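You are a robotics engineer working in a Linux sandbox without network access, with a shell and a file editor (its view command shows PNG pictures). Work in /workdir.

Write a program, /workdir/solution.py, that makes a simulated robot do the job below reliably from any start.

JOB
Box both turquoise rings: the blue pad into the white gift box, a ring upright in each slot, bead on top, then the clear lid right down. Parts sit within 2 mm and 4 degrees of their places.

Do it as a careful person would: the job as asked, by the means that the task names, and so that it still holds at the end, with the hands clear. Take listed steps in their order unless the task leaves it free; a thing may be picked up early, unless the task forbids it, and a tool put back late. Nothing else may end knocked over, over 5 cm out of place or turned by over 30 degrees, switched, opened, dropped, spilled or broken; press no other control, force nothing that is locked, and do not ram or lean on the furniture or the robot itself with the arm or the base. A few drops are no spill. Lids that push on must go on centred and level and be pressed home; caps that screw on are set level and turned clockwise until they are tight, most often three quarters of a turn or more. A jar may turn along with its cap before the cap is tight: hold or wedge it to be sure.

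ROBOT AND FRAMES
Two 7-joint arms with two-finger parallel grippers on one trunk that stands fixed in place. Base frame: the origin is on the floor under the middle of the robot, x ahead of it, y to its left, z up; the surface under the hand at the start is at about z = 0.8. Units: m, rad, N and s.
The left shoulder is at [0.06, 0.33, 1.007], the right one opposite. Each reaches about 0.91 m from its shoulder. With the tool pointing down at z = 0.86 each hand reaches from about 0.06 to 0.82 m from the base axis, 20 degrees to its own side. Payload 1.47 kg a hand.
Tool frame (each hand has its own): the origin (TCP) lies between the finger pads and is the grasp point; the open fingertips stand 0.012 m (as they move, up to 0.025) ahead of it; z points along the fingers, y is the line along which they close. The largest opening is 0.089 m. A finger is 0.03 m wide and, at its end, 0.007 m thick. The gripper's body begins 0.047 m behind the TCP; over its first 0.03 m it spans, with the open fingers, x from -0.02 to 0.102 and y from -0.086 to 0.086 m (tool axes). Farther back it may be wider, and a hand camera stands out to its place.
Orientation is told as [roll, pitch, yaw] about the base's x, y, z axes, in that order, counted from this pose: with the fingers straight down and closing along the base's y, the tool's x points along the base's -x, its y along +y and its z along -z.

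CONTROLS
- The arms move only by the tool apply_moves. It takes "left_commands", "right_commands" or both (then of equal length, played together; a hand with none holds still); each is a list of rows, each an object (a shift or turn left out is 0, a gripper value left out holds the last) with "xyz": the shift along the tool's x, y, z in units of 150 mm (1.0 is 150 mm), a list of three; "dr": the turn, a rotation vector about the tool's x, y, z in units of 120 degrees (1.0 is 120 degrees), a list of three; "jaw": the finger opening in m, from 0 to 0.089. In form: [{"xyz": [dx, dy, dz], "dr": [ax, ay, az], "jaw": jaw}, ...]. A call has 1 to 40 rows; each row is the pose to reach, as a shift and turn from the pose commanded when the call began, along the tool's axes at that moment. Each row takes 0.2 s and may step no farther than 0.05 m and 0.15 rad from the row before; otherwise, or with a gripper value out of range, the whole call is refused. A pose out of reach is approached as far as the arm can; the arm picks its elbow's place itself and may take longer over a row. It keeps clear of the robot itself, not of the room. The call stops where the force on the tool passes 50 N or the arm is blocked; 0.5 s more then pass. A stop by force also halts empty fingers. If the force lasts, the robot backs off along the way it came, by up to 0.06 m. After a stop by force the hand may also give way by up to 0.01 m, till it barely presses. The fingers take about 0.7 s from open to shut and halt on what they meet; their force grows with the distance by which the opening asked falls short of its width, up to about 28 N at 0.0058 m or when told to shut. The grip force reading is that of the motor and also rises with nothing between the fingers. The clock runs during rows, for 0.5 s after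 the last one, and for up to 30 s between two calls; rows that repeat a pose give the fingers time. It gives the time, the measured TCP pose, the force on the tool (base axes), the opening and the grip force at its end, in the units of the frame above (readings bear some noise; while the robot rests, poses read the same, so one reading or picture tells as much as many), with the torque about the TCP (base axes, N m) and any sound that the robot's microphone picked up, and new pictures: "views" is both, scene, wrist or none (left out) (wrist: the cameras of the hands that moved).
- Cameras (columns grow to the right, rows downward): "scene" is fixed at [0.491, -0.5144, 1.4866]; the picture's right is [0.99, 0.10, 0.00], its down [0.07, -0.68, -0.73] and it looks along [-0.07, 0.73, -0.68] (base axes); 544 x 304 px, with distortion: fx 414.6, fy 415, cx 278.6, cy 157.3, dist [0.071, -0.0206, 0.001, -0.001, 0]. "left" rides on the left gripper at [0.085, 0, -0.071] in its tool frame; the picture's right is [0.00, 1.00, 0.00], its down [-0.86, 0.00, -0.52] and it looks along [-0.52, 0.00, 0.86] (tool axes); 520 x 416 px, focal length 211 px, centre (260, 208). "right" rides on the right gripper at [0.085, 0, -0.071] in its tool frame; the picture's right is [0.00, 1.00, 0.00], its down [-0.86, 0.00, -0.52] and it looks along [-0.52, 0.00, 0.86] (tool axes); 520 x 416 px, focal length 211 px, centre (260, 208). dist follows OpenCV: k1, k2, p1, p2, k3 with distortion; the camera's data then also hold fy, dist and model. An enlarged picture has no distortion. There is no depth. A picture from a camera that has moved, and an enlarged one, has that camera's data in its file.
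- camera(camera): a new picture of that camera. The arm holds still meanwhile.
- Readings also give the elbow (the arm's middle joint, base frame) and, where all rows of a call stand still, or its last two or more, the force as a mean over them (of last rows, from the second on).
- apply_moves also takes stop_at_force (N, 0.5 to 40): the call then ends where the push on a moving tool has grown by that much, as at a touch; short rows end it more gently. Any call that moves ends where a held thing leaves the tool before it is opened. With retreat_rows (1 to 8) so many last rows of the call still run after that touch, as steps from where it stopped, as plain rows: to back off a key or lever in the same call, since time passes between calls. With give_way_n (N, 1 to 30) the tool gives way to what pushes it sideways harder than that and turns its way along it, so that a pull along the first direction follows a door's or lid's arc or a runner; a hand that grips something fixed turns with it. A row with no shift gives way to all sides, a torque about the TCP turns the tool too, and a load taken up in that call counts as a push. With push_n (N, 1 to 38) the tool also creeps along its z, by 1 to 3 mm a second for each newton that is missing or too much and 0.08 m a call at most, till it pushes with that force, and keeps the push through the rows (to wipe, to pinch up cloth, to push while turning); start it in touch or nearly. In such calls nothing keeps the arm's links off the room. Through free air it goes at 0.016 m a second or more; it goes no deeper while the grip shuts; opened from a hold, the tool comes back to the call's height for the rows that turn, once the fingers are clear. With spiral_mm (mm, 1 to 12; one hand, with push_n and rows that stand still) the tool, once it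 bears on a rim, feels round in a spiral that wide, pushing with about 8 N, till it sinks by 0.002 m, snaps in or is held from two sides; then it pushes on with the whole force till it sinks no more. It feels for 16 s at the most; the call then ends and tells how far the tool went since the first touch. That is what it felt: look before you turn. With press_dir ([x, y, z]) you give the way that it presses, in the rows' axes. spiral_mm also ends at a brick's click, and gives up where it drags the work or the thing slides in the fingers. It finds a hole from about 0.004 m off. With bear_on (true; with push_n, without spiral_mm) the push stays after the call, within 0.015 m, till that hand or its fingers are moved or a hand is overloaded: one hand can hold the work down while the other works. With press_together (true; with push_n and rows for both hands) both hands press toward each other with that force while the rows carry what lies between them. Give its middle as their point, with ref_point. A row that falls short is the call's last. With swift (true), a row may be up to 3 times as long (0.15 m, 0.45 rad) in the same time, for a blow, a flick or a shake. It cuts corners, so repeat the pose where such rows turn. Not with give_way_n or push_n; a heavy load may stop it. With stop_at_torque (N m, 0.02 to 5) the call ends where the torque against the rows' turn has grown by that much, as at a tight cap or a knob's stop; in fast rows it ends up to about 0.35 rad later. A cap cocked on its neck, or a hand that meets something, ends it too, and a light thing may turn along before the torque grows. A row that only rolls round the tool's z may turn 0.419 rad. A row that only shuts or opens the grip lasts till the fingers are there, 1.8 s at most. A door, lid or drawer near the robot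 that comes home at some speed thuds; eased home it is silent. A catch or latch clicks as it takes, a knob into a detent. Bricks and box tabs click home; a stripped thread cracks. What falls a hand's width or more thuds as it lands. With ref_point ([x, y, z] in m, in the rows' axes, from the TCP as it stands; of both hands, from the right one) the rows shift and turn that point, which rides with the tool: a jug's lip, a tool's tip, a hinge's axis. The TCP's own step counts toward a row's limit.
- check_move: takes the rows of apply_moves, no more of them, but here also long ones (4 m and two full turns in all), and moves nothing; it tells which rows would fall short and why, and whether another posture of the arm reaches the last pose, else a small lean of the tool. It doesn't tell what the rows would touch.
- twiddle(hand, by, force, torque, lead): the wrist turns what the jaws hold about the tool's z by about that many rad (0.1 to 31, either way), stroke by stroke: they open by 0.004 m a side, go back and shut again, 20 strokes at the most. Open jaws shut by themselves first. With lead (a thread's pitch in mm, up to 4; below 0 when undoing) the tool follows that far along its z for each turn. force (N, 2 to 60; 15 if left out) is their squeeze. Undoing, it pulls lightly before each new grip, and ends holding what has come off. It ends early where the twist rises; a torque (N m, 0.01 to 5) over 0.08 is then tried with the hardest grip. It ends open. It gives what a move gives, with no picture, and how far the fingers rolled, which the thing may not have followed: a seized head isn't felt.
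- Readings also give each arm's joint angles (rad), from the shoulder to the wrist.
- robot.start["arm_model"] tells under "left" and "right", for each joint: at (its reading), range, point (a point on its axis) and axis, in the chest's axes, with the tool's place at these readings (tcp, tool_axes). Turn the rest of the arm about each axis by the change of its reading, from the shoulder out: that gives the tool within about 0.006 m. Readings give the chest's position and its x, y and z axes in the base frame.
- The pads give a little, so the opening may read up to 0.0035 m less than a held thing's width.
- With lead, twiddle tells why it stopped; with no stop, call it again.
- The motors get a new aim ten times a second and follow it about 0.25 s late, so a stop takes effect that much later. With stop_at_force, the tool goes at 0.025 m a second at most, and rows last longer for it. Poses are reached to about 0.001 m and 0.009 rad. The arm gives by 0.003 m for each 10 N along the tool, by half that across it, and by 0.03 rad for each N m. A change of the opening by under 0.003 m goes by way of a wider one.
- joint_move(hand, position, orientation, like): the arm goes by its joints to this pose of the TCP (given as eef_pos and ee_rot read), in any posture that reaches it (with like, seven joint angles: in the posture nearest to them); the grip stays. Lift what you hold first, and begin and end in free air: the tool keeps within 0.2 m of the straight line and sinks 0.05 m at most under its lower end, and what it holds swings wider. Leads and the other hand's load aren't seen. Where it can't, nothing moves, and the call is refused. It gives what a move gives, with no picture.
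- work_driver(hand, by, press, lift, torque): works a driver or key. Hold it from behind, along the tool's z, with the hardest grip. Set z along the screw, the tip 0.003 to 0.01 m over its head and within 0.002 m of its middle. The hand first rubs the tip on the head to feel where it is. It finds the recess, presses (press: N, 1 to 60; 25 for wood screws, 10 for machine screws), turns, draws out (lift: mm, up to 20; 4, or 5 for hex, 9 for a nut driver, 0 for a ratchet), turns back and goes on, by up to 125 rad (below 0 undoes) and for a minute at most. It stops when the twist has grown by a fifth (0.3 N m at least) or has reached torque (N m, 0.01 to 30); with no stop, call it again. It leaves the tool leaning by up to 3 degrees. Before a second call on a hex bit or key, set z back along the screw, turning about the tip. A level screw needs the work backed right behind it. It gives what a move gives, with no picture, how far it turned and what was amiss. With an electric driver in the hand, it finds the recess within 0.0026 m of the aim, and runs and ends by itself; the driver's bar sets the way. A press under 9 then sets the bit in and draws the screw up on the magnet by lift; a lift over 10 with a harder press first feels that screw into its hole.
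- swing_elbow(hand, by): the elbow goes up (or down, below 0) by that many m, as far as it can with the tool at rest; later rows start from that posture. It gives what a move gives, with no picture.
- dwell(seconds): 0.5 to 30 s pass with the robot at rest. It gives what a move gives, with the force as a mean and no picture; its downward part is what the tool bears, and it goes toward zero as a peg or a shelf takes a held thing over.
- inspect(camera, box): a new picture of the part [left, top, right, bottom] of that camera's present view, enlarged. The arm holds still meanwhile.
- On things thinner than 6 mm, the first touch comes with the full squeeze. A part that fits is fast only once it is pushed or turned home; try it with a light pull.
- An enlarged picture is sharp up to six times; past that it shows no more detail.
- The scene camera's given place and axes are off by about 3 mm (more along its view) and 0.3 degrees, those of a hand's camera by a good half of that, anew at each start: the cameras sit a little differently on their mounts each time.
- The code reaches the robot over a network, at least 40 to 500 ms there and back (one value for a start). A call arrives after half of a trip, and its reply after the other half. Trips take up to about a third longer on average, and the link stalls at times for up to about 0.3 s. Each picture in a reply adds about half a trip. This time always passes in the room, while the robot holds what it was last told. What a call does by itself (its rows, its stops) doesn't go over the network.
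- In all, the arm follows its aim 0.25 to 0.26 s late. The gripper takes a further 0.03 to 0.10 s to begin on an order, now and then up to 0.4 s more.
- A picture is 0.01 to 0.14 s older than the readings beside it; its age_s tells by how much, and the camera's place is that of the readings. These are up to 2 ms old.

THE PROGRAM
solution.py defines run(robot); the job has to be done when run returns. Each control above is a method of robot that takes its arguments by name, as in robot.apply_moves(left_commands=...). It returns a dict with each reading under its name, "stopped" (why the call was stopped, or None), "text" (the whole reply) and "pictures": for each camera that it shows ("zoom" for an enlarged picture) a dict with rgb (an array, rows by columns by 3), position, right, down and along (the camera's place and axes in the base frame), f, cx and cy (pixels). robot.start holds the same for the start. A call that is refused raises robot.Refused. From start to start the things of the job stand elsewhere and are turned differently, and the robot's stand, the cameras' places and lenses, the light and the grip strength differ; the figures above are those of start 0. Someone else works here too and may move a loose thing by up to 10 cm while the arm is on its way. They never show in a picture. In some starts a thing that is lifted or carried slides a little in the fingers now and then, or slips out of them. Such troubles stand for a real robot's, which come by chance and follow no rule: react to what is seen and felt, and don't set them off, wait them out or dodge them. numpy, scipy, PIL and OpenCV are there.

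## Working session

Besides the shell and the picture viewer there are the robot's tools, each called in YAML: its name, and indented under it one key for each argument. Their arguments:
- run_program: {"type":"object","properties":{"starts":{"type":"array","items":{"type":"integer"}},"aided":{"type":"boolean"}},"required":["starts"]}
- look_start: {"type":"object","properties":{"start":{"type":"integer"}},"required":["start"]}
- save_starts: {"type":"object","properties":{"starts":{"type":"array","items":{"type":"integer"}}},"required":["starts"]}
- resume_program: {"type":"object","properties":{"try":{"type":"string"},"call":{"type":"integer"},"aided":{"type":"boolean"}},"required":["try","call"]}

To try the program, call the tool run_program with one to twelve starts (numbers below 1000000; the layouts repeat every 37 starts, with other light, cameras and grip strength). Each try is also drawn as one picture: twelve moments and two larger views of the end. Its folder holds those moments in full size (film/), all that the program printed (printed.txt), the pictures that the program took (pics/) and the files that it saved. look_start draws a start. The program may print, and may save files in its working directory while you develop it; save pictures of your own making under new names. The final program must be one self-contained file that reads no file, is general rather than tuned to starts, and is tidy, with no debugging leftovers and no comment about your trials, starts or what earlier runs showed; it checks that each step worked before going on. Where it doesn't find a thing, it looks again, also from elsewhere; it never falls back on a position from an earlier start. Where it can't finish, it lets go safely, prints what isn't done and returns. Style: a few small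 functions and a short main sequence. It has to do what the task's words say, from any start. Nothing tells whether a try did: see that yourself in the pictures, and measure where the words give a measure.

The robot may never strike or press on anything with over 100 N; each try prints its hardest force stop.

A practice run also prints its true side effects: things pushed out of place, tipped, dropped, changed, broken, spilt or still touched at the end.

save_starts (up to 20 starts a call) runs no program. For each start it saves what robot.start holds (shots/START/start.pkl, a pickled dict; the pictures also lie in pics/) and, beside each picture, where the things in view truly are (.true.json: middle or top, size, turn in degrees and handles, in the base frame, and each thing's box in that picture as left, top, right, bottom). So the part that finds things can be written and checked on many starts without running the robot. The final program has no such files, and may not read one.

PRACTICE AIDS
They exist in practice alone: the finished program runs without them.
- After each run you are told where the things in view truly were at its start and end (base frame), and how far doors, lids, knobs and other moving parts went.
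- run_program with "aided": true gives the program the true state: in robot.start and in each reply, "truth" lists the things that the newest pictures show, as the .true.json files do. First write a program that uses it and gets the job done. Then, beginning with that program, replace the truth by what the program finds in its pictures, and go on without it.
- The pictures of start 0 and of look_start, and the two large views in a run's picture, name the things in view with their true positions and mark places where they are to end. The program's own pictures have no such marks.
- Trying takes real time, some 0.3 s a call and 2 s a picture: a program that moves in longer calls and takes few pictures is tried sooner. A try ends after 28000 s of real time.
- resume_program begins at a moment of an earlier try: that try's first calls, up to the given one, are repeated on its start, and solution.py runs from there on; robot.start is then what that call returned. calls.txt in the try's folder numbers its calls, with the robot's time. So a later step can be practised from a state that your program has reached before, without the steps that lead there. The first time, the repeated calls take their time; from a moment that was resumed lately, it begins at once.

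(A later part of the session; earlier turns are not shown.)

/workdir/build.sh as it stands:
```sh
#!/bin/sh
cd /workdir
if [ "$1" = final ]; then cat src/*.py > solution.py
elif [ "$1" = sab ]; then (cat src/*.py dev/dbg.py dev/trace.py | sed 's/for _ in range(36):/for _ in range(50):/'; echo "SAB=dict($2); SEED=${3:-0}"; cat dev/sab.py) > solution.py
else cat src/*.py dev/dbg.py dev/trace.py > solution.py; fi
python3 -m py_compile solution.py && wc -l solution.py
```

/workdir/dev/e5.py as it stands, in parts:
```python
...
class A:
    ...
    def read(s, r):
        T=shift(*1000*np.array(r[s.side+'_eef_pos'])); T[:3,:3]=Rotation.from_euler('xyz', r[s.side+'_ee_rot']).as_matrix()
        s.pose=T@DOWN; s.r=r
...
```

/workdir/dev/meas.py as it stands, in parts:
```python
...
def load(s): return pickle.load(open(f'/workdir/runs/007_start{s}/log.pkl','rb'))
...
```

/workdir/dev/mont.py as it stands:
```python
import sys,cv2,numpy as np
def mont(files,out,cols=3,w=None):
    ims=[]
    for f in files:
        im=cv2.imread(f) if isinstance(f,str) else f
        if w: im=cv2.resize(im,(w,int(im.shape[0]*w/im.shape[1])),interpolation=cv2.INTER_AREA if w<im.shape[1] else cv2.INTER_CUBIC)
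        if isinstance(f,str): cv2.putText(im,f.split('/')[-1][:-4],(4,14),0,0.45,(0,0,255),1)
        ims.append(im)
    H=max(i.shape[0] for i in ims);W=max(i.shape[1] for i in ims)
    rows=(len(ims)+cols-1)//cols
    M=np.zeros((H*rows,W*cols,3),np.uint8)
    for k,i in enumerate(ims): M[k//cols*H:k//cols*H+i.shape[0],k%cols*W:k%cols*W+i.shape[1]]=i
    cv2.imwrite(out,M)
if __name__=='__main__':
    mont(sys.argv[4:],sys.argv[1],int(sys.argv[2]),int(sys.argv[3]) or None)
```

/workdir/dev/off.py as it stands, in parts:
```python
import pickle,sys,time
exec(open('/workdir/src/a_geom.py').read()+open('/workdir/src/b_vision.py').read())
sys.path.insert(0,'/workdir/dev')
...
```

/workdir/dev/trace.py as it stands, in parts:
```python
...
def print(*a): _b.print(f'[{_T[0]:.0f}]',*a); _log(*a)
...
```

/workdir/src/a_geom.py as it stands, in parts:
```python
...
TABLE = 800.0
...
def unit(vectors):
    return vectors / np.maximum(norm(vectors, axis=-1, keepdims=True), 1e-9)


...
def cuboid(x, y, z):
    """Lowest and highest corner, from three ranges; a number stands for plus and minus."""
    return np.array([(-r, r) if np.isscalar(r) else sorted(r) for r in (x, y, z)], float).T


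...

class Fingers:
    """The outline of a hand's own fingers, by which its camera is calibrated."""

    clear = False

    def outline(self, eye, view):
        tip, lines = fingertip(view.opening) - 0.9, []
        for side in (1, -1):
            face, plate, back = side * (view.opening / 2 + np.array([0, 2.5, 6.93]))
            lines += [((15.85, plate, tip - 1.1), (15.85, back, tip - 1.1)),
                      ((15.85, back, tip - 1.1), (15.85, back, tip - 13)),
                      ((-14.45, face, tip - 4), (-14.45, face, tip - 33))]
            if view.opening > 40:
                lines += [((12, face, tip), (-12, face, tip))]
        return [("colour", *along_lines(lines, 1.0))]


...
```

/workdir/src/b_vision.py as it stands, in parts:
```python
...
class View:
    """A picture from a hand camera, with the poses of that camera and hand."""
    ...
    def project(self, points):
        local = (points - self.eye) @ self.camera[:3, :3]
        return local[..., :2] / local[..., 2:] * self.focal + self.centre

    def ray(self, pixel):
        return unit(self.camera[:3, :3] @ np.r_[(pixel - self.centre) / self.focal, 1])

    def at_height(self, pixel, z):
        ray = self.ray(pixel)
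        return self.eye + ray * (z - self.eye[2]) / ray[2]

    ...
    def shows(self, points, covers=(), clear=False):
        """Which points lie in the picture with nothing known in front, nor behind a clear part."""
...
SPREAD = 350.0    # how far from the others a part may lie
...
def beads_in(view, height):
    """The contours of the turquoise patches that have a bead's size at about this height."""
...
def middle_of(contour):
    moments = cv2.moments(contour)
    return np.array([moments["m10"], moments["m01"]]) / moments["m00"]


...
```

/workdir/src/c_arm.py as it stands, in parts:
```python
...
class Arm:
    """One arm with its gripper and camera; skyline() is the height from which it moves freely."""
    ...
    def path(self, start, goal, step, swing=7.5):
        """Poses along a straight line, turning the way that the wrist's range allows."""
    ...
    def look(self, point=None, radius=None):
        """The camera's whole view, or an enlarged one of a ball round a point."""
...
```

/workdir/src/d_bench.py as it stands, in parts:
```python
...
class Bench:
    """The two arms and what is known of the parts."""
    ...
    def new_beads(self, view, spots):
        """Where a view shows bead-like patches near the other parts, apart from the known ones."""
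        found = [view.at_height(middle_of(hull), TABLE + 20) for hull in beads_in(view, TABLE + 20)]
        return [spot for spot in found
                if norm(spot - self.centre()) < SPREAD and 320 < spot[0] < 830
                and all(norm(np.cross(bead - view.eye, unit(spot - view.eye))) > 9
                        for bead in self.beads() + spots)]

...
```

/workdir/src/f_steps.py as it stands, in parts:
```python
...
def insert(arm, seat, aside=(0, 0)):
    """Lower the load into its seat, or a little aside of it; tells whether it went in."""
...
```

View /workdir/runs/041_start736/film.png

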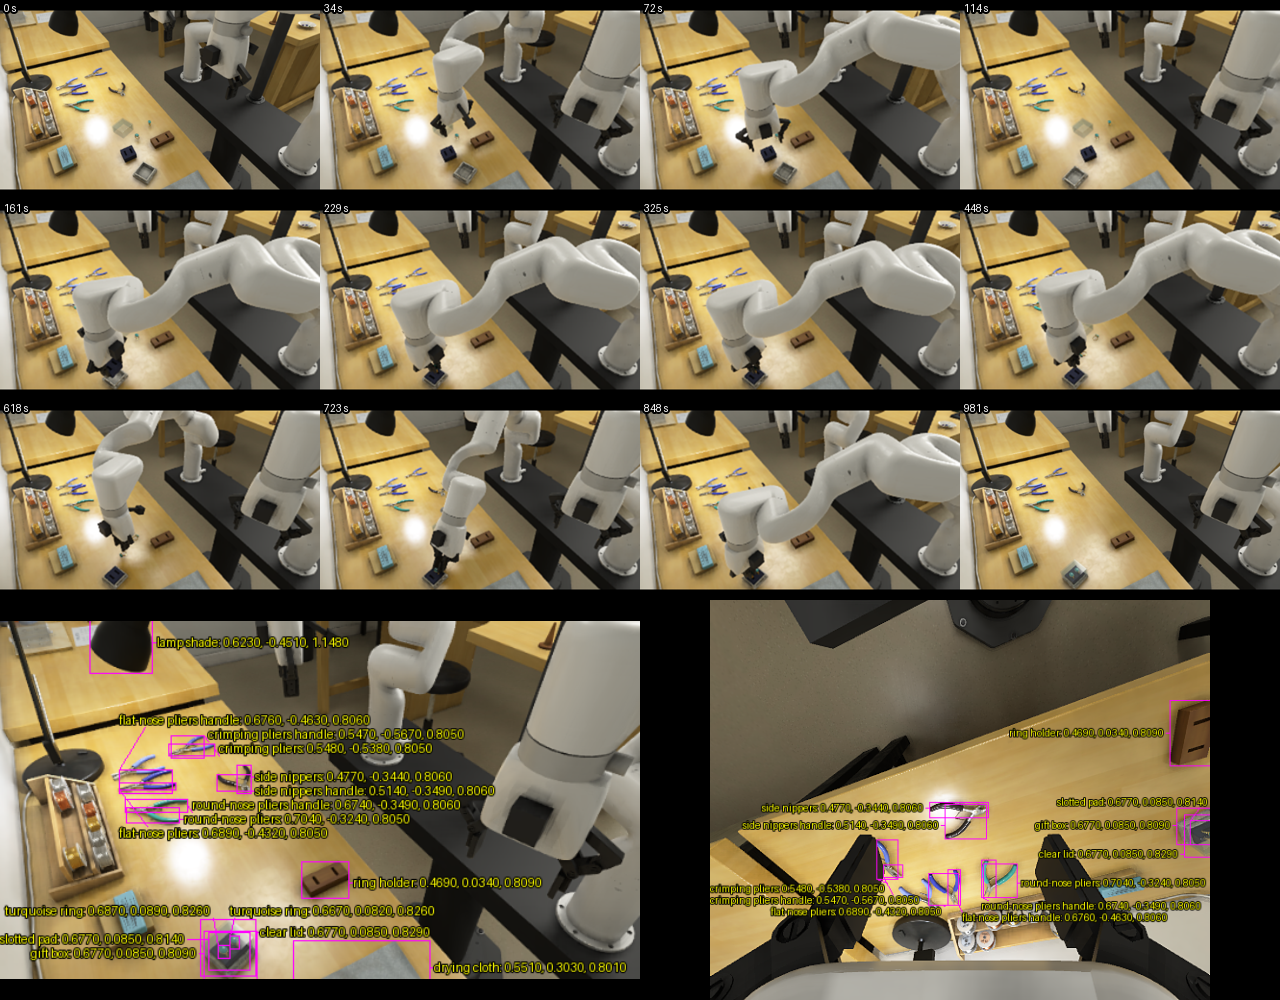

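```bash
cd /workdir && cat dev/trace.py; awk '{printf "%s:%.0f:%s ", $1,$2,substr($4,1,2)} END{print ""}' runs/041_start736/calls.txt | tr ' ' '\n' | grep -E ":(ca|ch)$" | tr '\n' ' '
```

```text
# ---- development tracing
import time as _time
_T=[0.0]
import builtins as _b
def _log(*a):
    with open('trace.txt','a') as f: _b.print(f'[{_T[0]:.0f}]',*a,file=f)
def print(*a): _b.print(f'[{_T[0]:.0f}]',*a); _log(*a)
def _wrap(owner,name,after):
    f=owner[name] if isinstance(owner,dict) else getattr(owner,name)
    def g(*a,**k):
        t=_time.process_time(); r=f(*a,**k); after(r,_time.process_time()-t,*a,**k); return r
    if isinstance(owner,dict): owner[name]=g
    else: setattr(owner,name,g)
G=globals(); NAMES={PAD:'pad',BOX:'box',LID:'lid',HOLDER:'holder',RING:'ring'}
def _ang(arm,q): return "(tw%d ln%d st%d)"%(arm.twist(q),180-tilt(q),arm.stretch(q))
_last=[None]; _LOG=[]
_truth={}
def _read(r,dt,arm,reply):
    _T[0]=reply.get('t',_T[0]); arm.force=np.array(reply[arm.side+'_force']); arm.joints=np.array(reply[arm.side+'_joint angles']); arm.reply=reply
    if _T[0]>2300: raise RuntimeError('too long')
_wrap(Arm,'read',_read)
_wrap(View,'__init__',lambda r,dt,v,pic,*a:setattr(v,'raw',pic['rgb']))
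_wrap(Arm,'look',lambda r,dt,*a,**k:_last.__setitem__(0,r))
_wrap(Arm,'calibrate',lambda r,dt,arm:_log('cal',arm.side,arm.calibrated,arm.mount[:3,3]))
def _play(r,dt,arm,poses,jaw=None,**o):
    if r=='short': _log('  STOP short',[l for l in arm.reply['text'].split('\n') if 'out of reach' in l],arm.joints)
    elif r and 'stop_at_force' not in o: _log('  STOP',arm.reply['stopped'][:90],arm.opening,desc(arm.pose@DOWN))
    if abs(arm.joints[0])>2.2: _log('  STOP? joints',arm.side,arm.joints)
_wrap(Arm,'play',_play)
_wrap(Arm,'feel',lambda r,dt,arm,goal,*a,**k:_log('   feel',(arm.pose-goal)[:3,3],'F',arm.force,'stop' if arm.aim is arm.pose else ''))
_wrap(Arm,'settle',lambda r,dt,arm,goal,*a,**k:_log('   settle',(arm.pose-goal)[:3,3],round(gap(arm.pose,goal)[1],2)))
_wrap(Arm,'reaches',lambda r,dt,arm,p:r or _log('  unreachable',arm.side,[_ang(arm,q) for q in p[1::3]]))
def _fb(r,dt,shape,guess,views,covers,*a):
    _log('  fit',NAMES[shape],desc(r.pose),'q',round(r.quality,2),len(views),'c%.2f'%stands_out(shape,r.pose,views,covers),f'{dt:.1f}s ov{_n[0]+1}'); show(NAMES[shape],views[-1],shape,r.pose,covers)
_wrap(G,'fit_block',_fb)
def _fr(r,dt,views,near,taken,covers):
    _log('  fit ring',r.pose is not None and desc(r.pose),r.pose is not None and moved(r.pose,RING.bead),'q',round(r.quality,2),f'{dt:.1f}s')
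    for v in views: show('ring',v,RING,r.pose if r.pose is not None else shift(*near),covers)
_wrap(G,'fit_ring',_fr)
def _ch(r,dt,bench,part,seats):
    part=r.part
    ends=[p@r.grasp.hold for p in(part.pose,place_of(r.seat))]
    _log('ROUTE',part.name,r.arm.side,'to',r.seat.host and r.seat.host.name,'cost',round(r.cost,1),'w',r.grasp.width,'gc',r.grasp.cost,'open',r.opening,[_ang(r.arm,q) for q in ends],f'{dt:.1f}s')
_wrap(G,'choose',_ch)
def _cp(r,dt,bench,arm,part):
    if part.shape is RING: show('hover',_last[0],RING,part.pose)
_wrap(G,'check_place',_cp)
_wrap(G,'take',lambda r,dt,bench,route:_log(' took',route.part.name,route.arm.opening))
_wrap(G,'roll_upright',lambda r,dt,arm,seat:_log('ROUTE rolled',rel(inv(place_of(seat))@arm.pose@arm.load.held)))
_cl=check_load
def check_load(arm):
    part,held=arm.load[:2]
    try: _cl(arm)
    finally:
        q=refine(part.shape,part.pose,[_last[0]],(.01,)*6).quality
        if q<.8 or gap(held,arm.load[1])[0]>1.5: v=_last[0]; pickle.dump((NAMES[part.shape],dict(rgb=v.raw,f=v.focal,cx=v.centre[0]+.5,cy=v.centre[1]+.5),v.camera,v.tool,v.opening,held),open(f'held{_T[0]:.0f}.pkl','wb'))
        _log('  in hand',rel(inv(held)@arm.load[1]),'q',round(q,2),'open',arm.opening); show('held',_last[0],part.shape,part.pose)
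def _se(r,dt,bench,part):
    p=RING.bead if part.shape is RING else np.zeros(3)
    st=min([inv(levelled(s.host.pose)@s.pose)@part.pose for s in seats_of(bench,part)],key=lambda s:norm(s[:3,3])+norm(turn_of(s)))
    if norm(st[:3,3])<25: _log('SEATED' if r else 'NOT SEATED',part.name,moved(st,p)-p,turn_of(st))
_wrap(G,'seated',_se)
_run=run
def run(robot):
    import traceback
    for side in('left','right'):
        if side not in robot.start.get('pictures',{}): robot.start.setdefault('pictures',{})[side]=robot.camera(camera=side)['pictures'][side]
    try: _run(robot)
    except Exception: traceback.print_exc(file=__import__('sys').stdout)
_wrap(G,'insert',lambda r,dt,arm,seat,aside=(0,0):_log('   insert',r,'aside',aside,'drop',seat.drop,'w',arm.load.width))
_wrap(Arm,'travel',lambda r,dt,arm,*a,**k:_log('  joints',arm.side[0],arm.joints,'elbow',round(1000*arm.reply[arm.side+'_elbow'][2]),_ang(arm,arm.pose),arm.pose[:3,3].round()))
_uw=Arm.unwind; _dev=[]
def _unw(arm):
    _log('  wind',arm.side[0],round(arm.last_joint-arm.twist(arm.pose)+180))
    if arm.last_joint>arm.twist(arm.pose): _log('STOP unwind',arm.side)
    _uw(arm)
Arm.unwind=_unw
14:16:ca 84:120:ca 97:140:ch 127:187:ch 267:415:ch 300:462:ca 340:524:ca 372:568:ca 396:599:ch 397:599:ch 402:609:ch 440:679:ch 478:753:ch 516:820:ch 578:914:ch 
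```

```bash
cd /workdir && python3 - <<'E'
import cv2,numpy as np
im=cv2.imread('runs/041_start736/film.png').astype(float)
T=[0,34,72,114,161,229,325,448,618,723,848,981]
for i,t in enumerate(T):
    x,y=(i%4)*320,(i//4)*200+10
    c=im[y+2:y+32,x+32:x+86].mean(2)
    m=c<45
    print(t,m.sum(),np.argwhere(m).mean(0).round(2))
E
awk '$1>=290 && $1<=445{printf "%s:%.0f:%s ", $1,$2,substr($4,1,2)} END{print ""}' runs/041_start736/calls.txt
python3 - <<'E'
import json,glob
seen={}
for f in glob.glob('/workdir/shots/*/pics/*.true.json'):
    d=json.load(open(f))
    L=d if isinstance(d,list) else d.get('things',d)
    for t in L:
        if 'lamp' in t.get('name',''):
            k=(t['name'],tuple(round(v,2) for v in t.get('middle',t.get('top'))))
            seen.setdefault(k,[t,set()])[1].add(int(f.split('/')[3])%37)
for k,(t,s) in sorted(seen.items()): print(k,t.get('size'),sorted(s))
E
```

```text
0 560 [10.79 32.26]
34 554 [10.74 32.18]
72 554 [10.74 32.18]
114 554 [10.74 32.18]
161 554 [10.74 32.18]
229 554 [10.74 32.18]
325 554 [10.74 32.18]
448 554 [10.74 32.18]
618 556 [10.31 29.51]
723 555 [10.32 29.48]
848 556 [10.31 29.51]
981 561 [10.37 29.47]
290:446:sw 291:447:ap 292:448:sw 293:448:in 294:453:sw 295:457:ap 296:458:sw 297:459:sw 298:462:ap 299:462:sw 300:462:ca 301:463:sw 302:466:ap 303:466:sw 304:466:in 305:467:sw 306:471:ap 307:472:sw 308:472:in 309:474:sw 310:478:ap 311:479:sw 312:480:sw 313:484:ap 314:485:sw 315:486:ap 316:486:in 317:487:sw 318:490:ap 319:491:sw 320:491:in 321:495:sw 322:499:ap 323:500:sw 324:501:sw 325:504:ap 326:505:sw 327:505:in 328:506:sw 329:509:ap 330:510:sw 331:510:in 332:511:sw 333:515:ap 334:516:sw 335:516:in 336:517:sw 337:522:ap 338:523:ap 339:524:sw 340:524:ca 341:525:sw 342:528:ap 343:529:sw 344:529:in 345:530:sw 346:533:ap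 347:534:sw 348:534:in 349:535:sw 350:539:ap 351:540:sw 352:540:in 353:541:sw 354:542:ap 355:543:sw 356:543:in 357:544:sw 358:548:ap 359:549:sw 360:549:in 361:550:sw 362:554:ap 363:556:ap 364:558:sw 365:558:in 366:558:sw 367:562:ap 368:563:sw 369:564:sw 370:567:ap 371:568:sw 372:568:ca 373:568:in 374:568:in 375:568:in 376:569:sw 377:571:ap 378:572:sw 379:572:in 380:573:sw 381:577:ap 382:578:sw 383:578:in 384:580:sw 385:582:ap 386:582:sw 387:582:in 388:584:sw 389:587:ap 390:588:sw 391:588:in 392:590:sw 393:593:ap 394:594:sw 395:594:in 396:599:ch 397:599:ch 398:600:sw 399:604:ap 400:608:ap 401:609:sw 402:609:ch 403:610:sw 404:614:ap 405:615:sw 406:616:ap 407:616:in 408:618:ap 409:622:ap 410:624:ap 411:625:ap 412:627:ap 413:628:ap 414:630:ap 415:631:ap 416:633:ap 417:634:sw 418:637:ap 419:638:sw 420:638:in 421:644:ap 422:649:ap 423:651:ap 424:652:ap 425:655:ap 426:656:sw 427:660:ap 428:661:sw 429:662:sw 430:665:ap 431:666:sw 432:666:in 433:667:sw 434:671:ap 435:672:sw 436:672:in 437:674:sw 438:678:ap 439:679:sw 440:679:ch 441:680:sw 442:684:ap 443:685:sw 444:685:in 445:686:ap Traceback (most recent call last):
  File "<stdin>", line 8, in <module>
TypeError: 'NoneType' object is not iterable
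```

```bash
cd /workdir && cat > solution.py <<'E'
def run(robot):
    s = robot.start
    for side in ("left", "right"):
        print(side, s[side + "_eef_pos"], s[side + "_ee_rot"], s[side + "_elbow"])
E
cp solution.py dev/probe.py
python3 - <<'E'
import json,glob
seen={}
for f in glob.glob('/workdir/shots/*/pics/*.true.json'):
    d=json.load(open(f))
    if not d: continue
    L=d if isinstance(d,list) else next((v for v in d.values() if isinstance(v,list)),[])
    for t in L or []:
        if 'lamp' in t.get('name',''):
            k=(t['name'],tuple(round(v,2) for v in t.get('middle') or t.get('top') or ()))
            seen.setdefault(k,[t,set()])[1].add(int(f.split('/')[3])%37)
for k,(t,s) in sorted(seen.items()): print(k,t.get('size'),sorted(s))
print(t)
E
```

```text
('lamp shade', ()) None [0, 1, 4, 5, 6, 8, 9, 10, 11, 12, 13, 14, 15, 17, 19, 21, 23, 25, 28, 30, 32, 33, 34, 35, 36]
('upper lamp arm', ()) None [9]
{'name': 'upper lamp arm', 'centre': [0.669, -0.717, 1.232], 'handles': [[0.695, -0.753, 1.226]], 'moves': 'turns', 'axis': [0.81, 0.59, 0.0], 'pivot': [0.8, -0.897, 1.228], 'now': -0.1, 'shut_open': [-25.0, 30.0], 'box': [-7, 267, 15, 319]}
```

resume_program:
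  try: "041_start736"
  call: 344

```text
start 736: the program ran to its end; ended at 529 s after 0 calls; force stops 0; side effects: none; picture: runs/042_start736/film.png
truly, at the start (base frame, m): gift box middle [0.588, 0.121, 0.809], turned 118.0 degrees; slotted pad middle [0.606, 0.027, 0.81], turned -92.0 degrees; turquoise ring middle [0.475, -0.062, 0.813], turned 76.0 degrees; turquoise ring middle [0.548, -0.025, 0.813], turned 121.0 degrees; clear lid middle [0.577, -0.091, 0.817], turned -157.0 degrees; ring holder middle [0.47, 0.033, 0.809], turned -90.0 degrees; lamp shade middle [0.617, -0.443, 1.149], turned to 0.0 degrees (shut -40.0, open 40.0); drying cloth middle [0.551, 0.303, 0.801]; side nippers middle [0.477, -0.344, 0.806], turned 92.0 degrees; side nippers handle middle [0.514, -0.349, 0.806], turned to 25.0 degrees (shut 25.0, open 0.0)
truly, at the end (base frame, m): gift box middle [0.676, 0.086, 0.809], turned 114.0 degrees; slotted pad middle [0.676, 0.086, 0.814], turned -66.0 degrees; turquoise ring middle [0.625, 0.104, 0.813], turned 33.0 degrees; turquoise ring middle [0.535, -0.032, 0.804], turned 118.0 degrees; clear lid middle [0.577, -0.091, 0.817], turned -157.0 degrees; round-nose pliers middle [0.704, -0.324, 0.805], turned -32.0 degrees; round-nose pliers handle middle [0.674, -0.349, 0.806], turned to 18.3 degrees (shut 18.0, open 0.0); silver wire spool middle [0.811, -0.272, 0.828], turned -90.0 degrees; brass wire spool middle [0.811, -0.322, 0.828], turned -90.0 degrees; flat-nose pliers middle [0.689, -0.432, 0.805], turned -6.0 degrees; silver wire spool middle [0.811, -0.222, 0.828], turned -90.0 degrees; side nippers handle middle [0.514, -0.349, 0.806], turned to 25.0 degrees (shut 25.0, open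 0.0); copper wire spool middle [0.811, -0.372, 0.828], turned -90.0 degrees; flat-nose pliers handle middle [0.676, -0.463, 0.806], turned to 13.4 degrees (shut 13.0, open 0.0); brass wire spool middle [0.851, -0.218, 0.853], turned -90.0 degrees; spool rack middle [0.847, -0.335, 0.836], turned -90.0 degrees
truly, parts that move: lamp shade turns from -40 (shut) to 40 (open) degrees: 0 at the start, 0 to 0 on the way, 0 at the end; side nippers handle turns from 25 (shut) to 0 (open) degrees: 25 at the start, 25 to 25 on the way, 25 at the end; round-nose pliers handle turns from 18 (shut) to 0 (open) degrees: 18.3 at the start, 18.3 to 18.3 on the way, 18.3 at the end; crimping pliers handle turns from 16 (shut) to 0 (open) degrees: 15.8 at the start, 15.8 to 15.8 on the way, 15.8 at the end; flat-nose pliers handle turns from 13 (shut) to 0 (open) degrees: 13.4 at the start, 13.4 to 13.4 on the way, 13.4 at the end
left [0.3625, 0.3026, 1.0433] [-0.005, -0.002, 0.346] [-0.0534, 0.3968, 1.2714]
right [0.6569, -0.2746, 0.8759] [-0.008, -0.002, -0.251] [0.2511, -0.2889, 1.2348]
```

resume_program:
  try: "041_start736"
  call: 365

```text
start 736: the program ran to its end; ended at 558 s after 0 calls; force stops 0; side effects: none; picture: runs/043_start736/film.png
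truly, at the start (base frame, m): gift box middle [0.588, 0.121, 0.809], turned 118.0 degrees; slotted pad middle [0.606, 0.027, 0.81], turned -92.0 degrees; turquoise ring middle [0.475, -0.062, 0.813], turned 76.0 degrees; turquoise ring middle [0.548, -0.025, 0.813], turned 121.0 degrees; clear lid middle [0.577, -0.091, 0.817], turned -157.0 degrees; ring holder middle [0.47, 0.033, 0.809], turned -90.0 degrees; lamp shade middle [0.617, -0.443, 1.149], turned to 0.0 degrees (shut -40.0, open 40.0); drying cloth middle [0.551, 0.303, 0.801]; side nippers middle [0.477, -0.344, 0.806], turned 92.0 degrees; side nippers handle middle [0.514, -0.349, 0.806], turned to 25.0 degrees (shut 25.0, open 0.0)
truly, at the end (base frame, m): gift box middle [0.676, 0.086, 0.809], turned 114.0 degrees; slotted pad middle [0.676, 0.086, 0.814], turned -66.0 degrees; turquoise ring middle [0.625, 0.104, 0.813], turned 33.0 degrees; turquoise ring middle [0.535, -0.032, 0.804], turned 118.0 degrees; clear lid middle [0.577, -0.091, 0.817], turned -157.0 degrees; round-nose pliers middle [0.704, -0.324, 0.805], turned -32.0 degrees; round-nose pliers handle middle [0.674, -0.349, 0.806], turned to 18.3 degrees (shut 18.0, open 0.0); brass wire spool middle [0.811, -0.322, 0.828], turned -90.0 degrees; silver wire spool middle [0.811, -0.272, 0.828], turned -90.0 degrees; flat-nose pliers middle [0.689, -0.432, 0.805], turned -6.0 degrees; copper wire spool middle [0.811, -0.372, 0.828], turned -90.0 degrees; silver wire spool middle [0.811, -0.222, 0.828], turned -90.0 degrees; flat-nose pliers handle middle [0.676, -0.463, 0.806], turned to 13.4 degrees (shut 13.0, open 0.0); spool rack middle [0.847, -0.335, 0.836], turned -90.0 degrees; brass wire spool middle [0.851, -0.218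, 0.853], turned -90.0 degrees; silver wire spool middle [0.811, -0.446, 0.828], turned -90.0 degrees
truly, parts that move: lamp shade turns from -40 (shut) to 40 (open) degrees: 0 at the start, 0 to 0 on the way, 0 at the end; side nippers handle turns from 25 (shut) to 0 (open) degrees: 25 at the start, 25 to 25 on the way, 25 at the end; round-nose pliers handle turns from 18 (shut) to 0 (open) degrees: 18.3 at the start, 18.3 to 18.3 on the way, 18.3 at the end; flat-nose pliers handle turns from 13 (shut) to 0 (open) degrees: 13.4 at the start, 13.4 to 13.4 on the way, 13.4 at the end
left [0.3625, 0.3026, 1.0433] [-0.003, -0.002, 0.346] [-0.0534, 0.3968, 1.2714]
right [0.6888, -0.3088, 0.8771] [0.002, -0.007, -1.885] [0.2781, -0.3469, 1.2128]
```

```bash
cd /workdir && ls runs/042_start736/pics | tail -5; ls runs/043_start736/pics | tail -5; grep -n "def beads_in" -A75 src/b_vision.py
```

```text
390_zoom.json
390_zoom.png
414_zoom.json
414_zoom.png
307:def beads_in(view, height):
308-    """The contours of the turquoise patches that have a bead's size at about this height."""
309-    _, green, blue = np.moveaxis(view.rgb, -1, 0)
310-    mask = ((turquoise(view.rgb) > 0.1) & (green > 45) & (green > 0.75 * blue)).astype(np.uint8)
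311-    wire = 1 + 2 * int(1.75 * view.focal / (view.eye[2] - height))    # a band may cross the bead
312-    mask = cv2.morphologyEx(mask, cv2.MORPH_CLOSE, np.ones((wire, wire)))
313-    contours, _ = cv2.findContours(mask, cv2.RETR_EXTERNAL, cv2.CHAIN_APPROX_NONE)
314-    hulls = [cv2.convexHull(contour)[:, 0].astype(np.float32) for contour in contours]
315-    sizes = [(cv2.contourArea(hull) + len(hull)) / view.scale(view.at_height(hull[0], height)) ** 2
316-             for hull in hulls]
317-    return [hull for hull, size in zip(hulls, sizes) if 25 < size < 300 and len(hull) > 2]
318-
319-
320-def middle_of(contour):
321-    moments = cv2.moments(contour)
322-    return np.array([moments["m10"], moments["m01"]]) / moments["m00"]
323-
324-
325-def meeting_point(views, pixels):
326-    """The point nearest to the rays through these pixels, and its largest miss."""
327-    sides = [np.eye(3) - np.outer(view.ray(pixel), view.ray(pixel))
328-             for view, pixel in zip(views, pixels)]
329-    point = np.linalg.solve(sum(sides), sum(side @ view.eye for side, view in zip(sides, views)))
330-    return point, max(norm(side @ (point - view.eye)) for side, view in zip(sides, views))
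331-
332-
333-def ring_turns(slants, step=7.0):
334-    """Evenly spread orientations of a ring within a range of slants from upright."""
335-    angles = [(around, slant, spin - around)
336-              for slant in np.arange(*slants, step)
337-              for around in np.linspace(0, 360, 1 + int(360 / step * np.sin(np.radians(slant))),
338-                                        endpoint=False)
339-              for spin in np.arange(0, 180, step)]
340-    return Rotation.from_euler("ZYZ", angles, degrees=True).as_matrix()
341-
342-
343-def ring_scores(view, contour, bead, turns):
344-    """How well each orientation about the bead explains the band's lines and the bead's shape."""
345-    scale = view.scale(bead)
346-    dx, dy = (cv2.Sobel(view.rgb, cv2.CV_32F, *order) / 8 for order in ((1, 0), (0, 1)))
347-    grain = np.dstack([(dx * dx - dy * dy).sum(2), 2 * (dx * dy).sum(2)])
348-    grain = grain / (norm(grain, axis=2, keepdims=True) + 25)
349-    grain = cv2.GaussianBlur(grain, (0, 0), 0.7 * scale)
350-    cv2.fillConvexPoly(grain, contour.astype(np.int32), (0, 0))
351-    line, directions, _ = RING.band(20)
352-    points = bead + (line - RING.bead) @ turns.transpose(0, 2, 1)
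353-    x, y = np.moveaxis(view.normals(points, directions @ turns.transpose(0, 2, 1)), -1, 0)
354-    band = (sample(grain, view.project(points)) * np.stack([x * x - y * y, 2 * x * y], -1)).sum(2)
355-    sight, misfit = unit(bead - view.eye), 0.0
356-    rim = np.array([view.ray(pixel) for pixel in contour]) * norm(bead - view.eye)
357-    for angle in np.radians(np.arange(0, 180, 30)):
358-        across = unit(np.cross(sight, view.camera[:3, :2] @ [np.cos(angle), np.sin(angle)]))
359-        local = across @ turns
360-        width = 2 * (support(local, RING.bead_half, RING.bead_power) * local).sum(1)
361-        misfit = misfit + np.abs(width - np.ptp(rim @ across)) / 6
362-    return band.mean(1) - 0.12 * misfit
363-
364-
365-def locate_bead(views, near, taken):
366-    """The bead nearest to a point, apart from those taken, and its contours in two views."""
367-    finds = []
368-    for contours in product(*(beads_in(view, near[2]) for view in views)):
369-        bead, miss = meeting_point(views, [middle_of(contour) for contour in contours])
370-        if miss < 2 and TABLE < bead[2] < TABLE + 65 and all(norm(bead - t) > 8 for t in taken):
371-            finds.append((bead, contours))
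372-    return min(finds, key=lambda find: norm(find[0] - near), default=(None, None))
373-
374-
375-def at_rest(fit, views, covers):
376-    """The ring set exactly as it rests by itself on a level face, if the pictures agree."""
377-    for up in (0, 0, 1), (0, 0.988, 0.156), (0, -0.988, 0.156), (0, 0, -1):
378-        swing = np.degrees(np.cross(up, fit.pose[2, :3]))
379-        if fit.pose[2, :3] @ up > 0 and norm(swing) < 25:
380-            guess = fit.pose @ shift(*RING.bead) @ turn(*swing) @ shift(*-RING.bead)
381-            rested = refine(RING, guess, views, (1, 1, 1, *0.05 + 3 * np.round(np.abs(up))), covers)
382-            if rested.quality > fit.quality - 0.08:
```

resume_program:
  try: "041_start736"
  call: 367

```text
start 736: the program ran to its end; ended at 562 s after 0 calls; force stops 0; side effects: none; picture: runs/044_start736/film.png
truly, at the start (base frame, m): gift box middle [0.588, 0.121, 0.809], turned 118.0 degrees; slotted pad middle [0.606, 0.027, 0.81], turned -92.0 degrees; turquoise ring middle [0.475, -0.062, 0.813], turned 76.0 degrees; turquoise ring middle [0.548, -0.025, 0.813], turned 121.0 degrees; clear lid middle [0.577, -0.091, 0.817], turned -157.0 degrees; ring holder middle [0.47, 0.033, 0.809], turned -90.0 degrees; lamp shade middle [0.617, -0.443, 1.149], turned to 0.0 degrees (shut -40.0, open 40.0); drying cloth middle [0.551, 0.303, 0.801]; side nippers middle [0.477, -0.344, 0.806], turned 92.0 degrees; side nippers handle middle [0.514, -0.349, 0.806], turned to 25.0 degrees (shut 25.0, open 0.0)
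truly, at the end (base frame, m): gift box middle [0.676, 0.086, 0.809], turned 114.0 degrees; slotted pad middle [0.676, 0.086, 0.814], turned -66.0 degrees; turquoise ring middle [0.625, 0.104, 0.813], turned 33.0 degrees; turquoise ring middle [0.535, -0.032, 0.804], turned 118.0 degrees; clear lid middle [0.577, -0.091, 0.817], turned -157.0 degrees; side nippers middle [0.477, -0.344, 0.806], turned 92.0 degrees; side nippers handle middle [0.514, -0.349, 0.806], turned to 25.0 degrees (shut 25.0, open 0.0); drying cloth middle [0.551, 0.303, 0.801]; lamp shade middle [0.621, -0.45, 1.147], turned to -5.3 degrees (shut -40.0, open 40.0); ring holder middle [0.47, 0.033, 0.809], turned -90.0 degrees; crimping pliers middle [0.548, -0.538, 0.805], turned 10.0 degrees; round-nose pliers handle middle [0.674, -0.349, 0.806], turned to 18.3 degrees (shut 18.0, open 0.0); crimping pliers handle middle [0.547, -0.567, 0.805], turned to 15.8 degrees (shut 16.0, open 0.0); round-nose pliers middle [0.704, -0.324, 0.805], turned -32.0 degrees; flat-nose pliers middle [0.689, -0.432, 0.805], turned -6.0 degrees; flat-nose pliers handle middle [0.676, -0.463, 0.806], turned to 13.4 degrees (shut 13.0, open 0.0)
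truly, parts that move: lamp shade turns from -40 (shut) to 40 (open) degrees: 0 at the start, -5.3 to 0 on the way, -5.3 at the end; side nippers handle turns from 25 (shut) to 0 (open) degrees: 25 at the start, 25 to 25 on the way, 25 at the end; round-nose pliers handle turns from 18 (shut) to 0 (open) degrees: 18.3 at the start, 18.3 to 18.3 on the way, 18.3 at the end; flat-nose pliers handle turns from 13 (shut) to 0 (open) degrees: 13.4 at the start, 13.4 to 13.4 on the way, 13.4 at the end; crimping pliers handle turns from 16 (shut) to 0 (open) degrees: 15.8 at the start, 15.8 to 15.8 on the way, 15.8 at the end
left [0.3625, 0.3025, 1.0432] [-0.003, -0.002, 0.346] [-0.0554, 0.3998, 1.2734]
right [0.3593, -0.3004, 1.0499] [-0.002, -0.004, -0.353] [-0.0649, -0.3029, 1.2748]
```

```bash
cd /workdir && ls runs/042_start736/pics runs/043_start736/pics runs/044_start736/* | tr '\n' ' '; python3 dev/mont.py view/a.png 2 400 runs/042_start736/pics/390_zoom.png runs/043_start736/pics/414_zoom.png; python3 - <<'E'
import json,glob
seen={}
for f in glob.glob('/workdir/shots/*/pics/*.true.json'):
    d=json.load(open(f))
    if not d: continue
    L=d if isinstance(d,list) else next((v for v in d.values() if isinstance(v,list)),[])
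    s=int(f.split('/')[3])%37
    for t in L or []:
        seen.setdefault(s,{}).setdefault(t['name'],set()).add(tuple(t.get('centre') or t.get('top') or ()))
import numpy as np
print(sorted({n for s in seen.values() for n in s}))
rel=[]
for s in sorted(seen):
    D=seen[s]
    ref=np.array(list(D['side nippers'])[0]) if 'side nippers' in D else np.array(list(D['ring holder'])[0])+[.0065,-.377,0]
    lamp=ref+[.141,-.099,0]
    P=np.array([p for n in('gift box','slotted pad','turquoise ring','clear lid') for p in D.get(n,[])])
    rel.append((np.linalg.norm((P-lamp)[:,:2],axis=1).min().round(3),s,lamp[:2].round(2).tolist()))
    if s==0: A=P
    A=np.vstack([A,P])
print(sorted(rel)[:6]); print(A.min(0),A.max(0))
E
```

```text
runs/044_start736/calls.txt runs/044_start736/film.png runs/044_start736/printed.txt runs/044_start736/solution.py  runs/042_start736/pics: 390_zoom.json 390_zoom.png  runs/043_start736/pics: 414_zoom.json 414_zoom.png  runs/044_start736/film: 00_557s.png 01_557s.png 02_557s.png 03_557s.png 04_557s.png 05_557s.png 06_562s.png 07_562s.png 08_562s.png 09_562s.png 10_562s.png 11_562s.png ['buffing block', 'clear lid', 'crimping pliers', 'crimping pliers handle', 'drying cloth', 'flat-nose pliers', 'flat-nose pliers handle', 'gift box', 'lamp shade', 'nylon-jaw pliers', 'ring holder', 'round-nose pliers', 'round-nose pliers handle', 'side nippers', 'side nippers handle', 'silver wire spool', 'slotted pad', 'turquoise ring', 'upper lamp arm', 'wooden block']
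[(np.float64(0.296), 32, [0.62, -0.49]), (np.float64(0.298), 16, [0.72, -0.49]), (np.float64(0.301), 14, [0.67, -0.54]), (np.float64(0.302), 3, [0.62, -0.54]), (np.float64(0.302), 11, [0.72, -0.49]), (np.float64(0.304), 12, [0.67, -0.54])]
[ 0.4   -0.281  0.804] [0.754 0.197 0.82 ]
```

View /workdir/view/a.png

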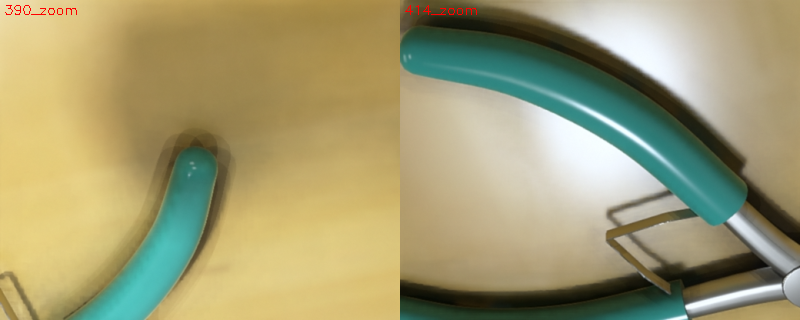

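```bash
cd /workdir && cp -r src dev/src_040 && (cat src/*.py; cat <<'E'
def run(robot):
    import pickle
    for side in('left','right'):
        robot.start.setdefault('pictures',{})[side]=robot.camera(camera=side)['pictures'][side]
    r=robot.dwell(seconds=0.5)
    for k,v in r.items():
        if k!='pictures': robot.start[k]=v
    bench=Bench(robot); arm=bench.arms[0]
    view=arm.look(); im=cv2.resize(view.rgb,None,fx=2,fy=2,interpolation=cv2.INTER_CUBIC)
    for k,h in enumerate(beads_in(view,TABLE+20)):
        spot=view.at_height(middle_of(h),TABLE+20); print(spot.round(), len(h))
        cv2.polylines(im,[(2*h).astype(np.int32)],True,(255,0,255),1)
        z=arm.look(spot,30)
        print('   ',[z.at_height(middle_of(g),TABLE+20).round() for g in beads_in(z,TABLE+20)])
    cv2.imwrite('wide.png',np.clip(im[...,::-1],0,255))
E
) > solution.py
```

```text
(no output)
```

resume_program:
  try: "041_start736"
  call: 339

```text
start 736: the program ran to its end; ended at 526 s after 8 calls; force stops 0; side effects: none; picture: runs/045_start736/film.png
truly, at the start (base frame, m): gift box middle [0.588, 0.121, 0.809], turned 118.0 degrees; slotted pad middle [0.606, 0.027, 0.81], turned -92.0 degrees; turquoise ring middle [0.475, -0.062, 0.813], turned 76.0 degrees; turquoise ring middle [0.548, -0.025, 0.813], turned 121.0 degrees; clear lid middle [0.577, -0.091, 0.817], turned -157.0 degrees; ring holder middle [0.47, 0.033, 0.809], turned -90.0 degrees; lamp shade middle [0.617, -0.443, 1.149], turned to 0.0 degrees (shut -40.0, open 40.0); drying cloth middle [0.551, 0.303, 0.801]; side nippers middle [0.477, -0.344, 0.806], turned 92.0 degrees; side nippers handle middle [0.514, -0.349, 0.806], turned to 25.0 degrees (shut 25.0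, open 0.0)
truly, at the end (base frame, m): gift box middle [0.676, 0.086, 0.809], turned 114.0 degrees; slotted pad middle [0.676, 0.086, 0.814], turned -66.0 degrees; turquoise ring middle [0.625, 0.104, 0.813], turned 33.0 degrees; turquoise ring middle [0.535, -0.032, 0.804], turned 118.0 degrees; clear lid middle [0.577, -0.091, 0.817], turned -157.0 degrees; ring holder middle [0.47, 0.033, 0.809], turned -90.0 degrees; drying cloth middle [0.551, 0.303, 0.801]; side nippers handle middle [0.514, -0.349, 0.806], turned to 25.0 degrees (shut 25.0, open 0.0); side nippers middle [0.477, -0.344, 0.806], turned 92.0 degrees; round-nose pliers middle [0.704, -0.324, 0.805], turned -32.0 degrees; buffing block middle [0.796, -0.064, 0.824]; round-nose pliers handle middle [0.674, -0.349, 0.806], turned to 18.3 degrees (shut 18.0, open 0.0); wooden block middle [0.806, -0.074, 0.808], turned -86.0 degrees; lamp shade middle [0.617, -0.443, 1.149], turned to 0.0 degrees (shut -40.0, open 40.0); silver wire spool middle [0.811, -0.222, 0.828], turned -90.0 degrees; silver wire spool middle [0.811, -0.272, 0.828], turned -90.0 degrees
truly, parts that move: lamp shade turns from -40 (shut) to 40 (open) degrees: 0 at the start, 0 to 0 on the way, 0 at the end; side nippers handle turns from 25 (shut) to 0 (open) degrees: 25 at the start, 25 to 25 on the way, 25 at the end; round-nose pliers handle turns from 18 (shut) to 0 (open) degrees: 18.3 at the start, 18.3 to 18.3 on the way, 18.3 at the end; crimping pliers handle turns from 16 (shut) to 0 (open) degrees: 15.8 at the start, 15.8 to 15.8 on the way, 15.8 at the end; flat-nose pliers handle turns from 13 (shut) to 0 (open) degrees: 13.4 at the start, 13.4 to 13.4 on the way, 13.4 at the end
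[ 691. -310.  820.] 10
    [array([ 690., -311.,  820.]), array([ 656., -275.,  820.])]
[ 680. -526.  820.] 4
    [array([ 676., -534.,  820.])]
[ 660. -276.  820.] 9
    [array([ 690., -311.,  820.]), array([ 657., -275.,  820.])]
[ 666. -487.  820.] 8
    [array([ 676., -534.,  820.])]
[ WARN:0@651.555] global loadsave.cpp:1063 imwrite_ Unsupported depth image for selected encoder is fallbacked to CV_8U.
```

View /workdir/runs/045_start736/wide.png

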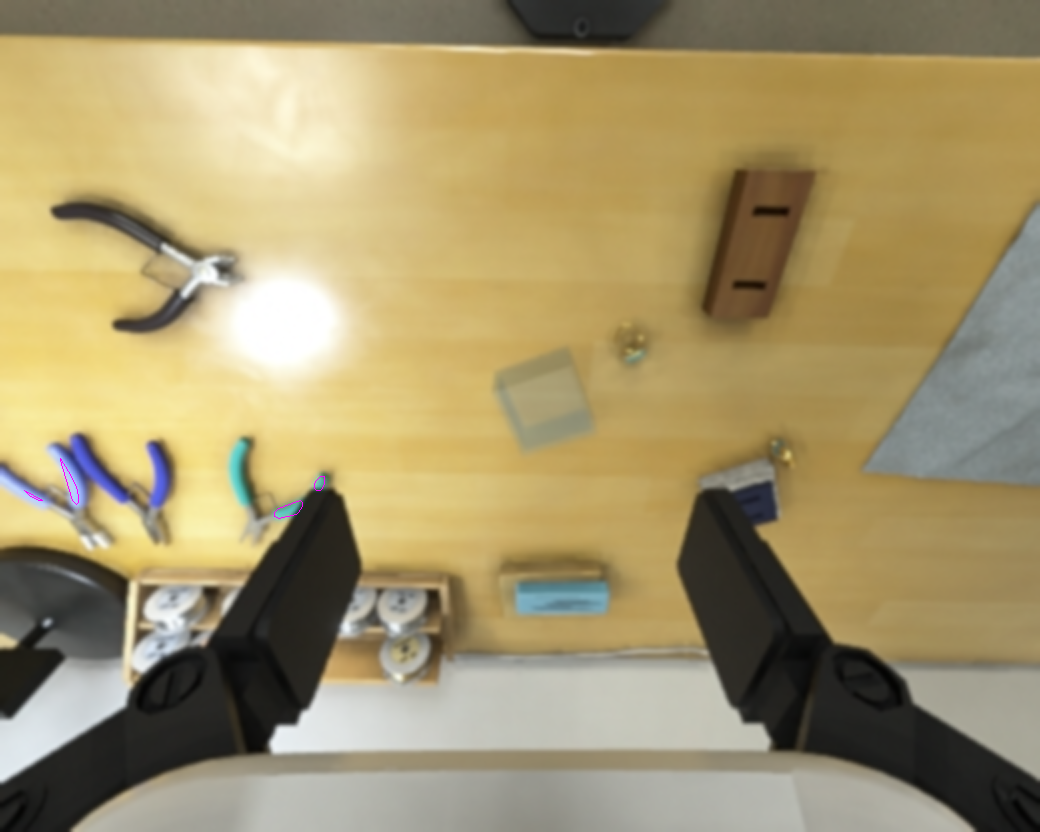

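```bash
cd /workdir && python3 - <<'E'
import re
p='src/b_vision.py'; s=open(p).read()
s=s.replace('''def meeting_point(views, pixels):''','''def bead_spots(view, height):
    """Where a view shows whole bead-like patches; one that is cut off may be any longer thing."""
    spots = []
    for hull in beads_in(view, height):
        spot = view.at_height(middle_of(hull), height)
        rim = np.array([view.at_height(pixel, height) for pixel in hull]) - spot
        whole = view.shows(spot + rim + 6 * unit(rim), view.covers + [(view.tool, LINKS)]).all()
        if whole and norm(rim, axis=1).max() < 15:
            spots.append(spot)
    return spots


def meeting_point(views, pixels):''')
open(p,'w').write(s)
p='src/a_geom.py'; s=open(p).read()
s=s.replace('''class Fingers:''','''LINKS = [cuboid(20, (side * 38, side * 76), (-80, -32)) for side in (1, -1)]    # of open fingers


class Fingers:''')
open(p,'w').write(s)
p='src/d_bench.py'; s=open(p).read()
s=s.replace('''        found = [view.at_height(middle_of(hull), TABLE + 20) for hull in beads_in(view, TABLE + 20)]
        return [spot for spot in found
''','''        return [spot for spot in bead_spots(view, TABLE + 20)
''')
open(p,'w').write(s)
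E
./build.sh final
cat > dev/t40.py <<'E'
import sys,pickle,glob,json,cv2,numpy as np
sys.path.insert(0,'/workdir')
from solution import *
class R: pass
def views(s):
    r=R(); r.start=pickle.load(open(f'shots/{s}/start.pkl','rb'))
    for side in('left','right'):
        a=Arm(r,side,None); yield side,View(r.start['pictures'][side],a.pose@a.mount,a.pose,a.opening)
side,v=list(views(0))[1]
px=np.array([(x,y) for y in range(4,412,2) for x in range(4,516,2)],float)
pts=np.array([v.eye+300*v.ray(p) for p in px])
im=np.clip(v.rgb,0,255).astype(np.uint8).copy()
for cov,col in((v.covers+[(v.tool,LINKS)],(0,255,0)),(v.covers,(255,0,255))):
    m=(~v.shows(pts,cov)).reshape(204,256).astype(np.uint8)
    cs,_=cv2.findContours(cv2.resize(m,None,fx=2,fy=2,interpolation=0),cv2.RETR_LIST,cv2.CHAIN_APPROX_NONE)
    cv2.drawContours(im,[c+4 for c in cs],-1,col,1)
cv2.imwrite('view/a.png',cv2.resize(im[...,::-1],None,fx=1.6,fy=1.6))
E
python3 dev/t40.py
```

```text
1591 solution.py
```

View /workdir/view/a.png

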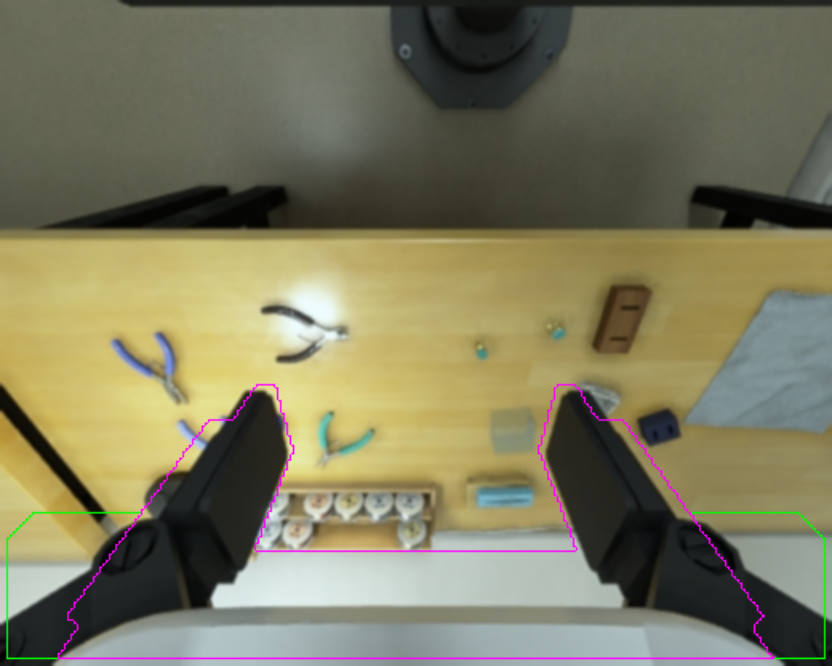

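```bash
cd /workdir && cp dev/src_040/a_geom.py src/a_geom.py && python3 - <<'E'
p='src/b_vision.py'; s=open(p).read()
s=s.replace('''        whole = view.shows(spot + rim + 6 * unit(rim), view.covers + [(view.tool, LINKS)]).all()
''','''        whole = view.shows(spot + rim + 6 * unit(rim), view.covers).all()
''')
open(p,'w').write(s)
E
./build.sh final
cat > dev/t41.py <<'E'
import sys,pickle,glob,json,cv2,numpy as np,os
sys.path.insert(0,'/workdir')
from solution import *
from collections import Counter
class R: pass
C=Counter()
for s in sorted(map(int,os.listdir('shots'))):
    r=R()
    try: r.start=pickle.load(open(f'shots/{s}/start.pkl','rb'))
    except Exception: continue
    T=[]
    for f in glob.glob(f'shots/{s}/pics/*.true.json'):
        d=json.load(open(f))
        if d: T+= d if isinstance(d,list) else next((v for v in d.values() if isinstance(v,list)),[])
    rings=[1000*np.array(t['centre']) for t in T if t['name']=='turquoise ring']
    if not rings: continue
    centre=np.mean([1000*np.array(t['centre']) for t in T if t['name'] in('gift box','slotted pad','clear lid','ring holder')],0)
    for side in('left','right'):
        a=Arm(r,side,None); v=View(r.start['pictures'][side],a.pose@a.mount,a.pose,a.opening)
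        old=[v.at_height(middle_of(h),TABLE+20) for h in beads_in(v,TABLE+20)]
        new=bead_spots(v,TABLE+20)
        for name,L in(('old',old),('new',new)):
            for p in L:
                if norm(p-centre)>SPREAD or not 320<p[0]<830: continue
                ok=min(norm((p-q)[:2]) for q in rings)<30
                C[name,ok]+=1
                if name=='new' and not ok: print('false',s,side,p.round())
                if name=='old' and ok and not any(norm(p-q)<1 for q in new): print('lost',s,side,p.round(),v.project(p).round())
print(C)
E
python3 dev/t41.py | tail -60
```

```text
1588 solution.py
false 4 right [ 622. -382.  820.]
false 10 left [ 803. -124.  820.]
lost 26 left [619. -18. 820.] [152. 246.]
lost 32 right [582. -47. 820.] [366. 247.]
false 34 right [557. 242. 820.]
lost 35 left [655.  34. 820.] [180. 270.]
lost 161 right [576. -72. 820.] [345. 243.]
false 161 right [713. 183. 820.]
false 161 right [614. 171. 820.]
false 161 right [583. 171. 820.]
false 161 right [543. 189. 820.]
lost 162 left [ 611. -139.  820.] [163. 240.]
lost 232 right [608.  -9. 820.] [371. 249.]
lost 306 right [614.  -6. 820.] [375. 256.]
Counter({('old', np.True_): 252, ('new', np.True_): 245, ('old', np.False_): 41, ('new', np.False_): 7})
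```

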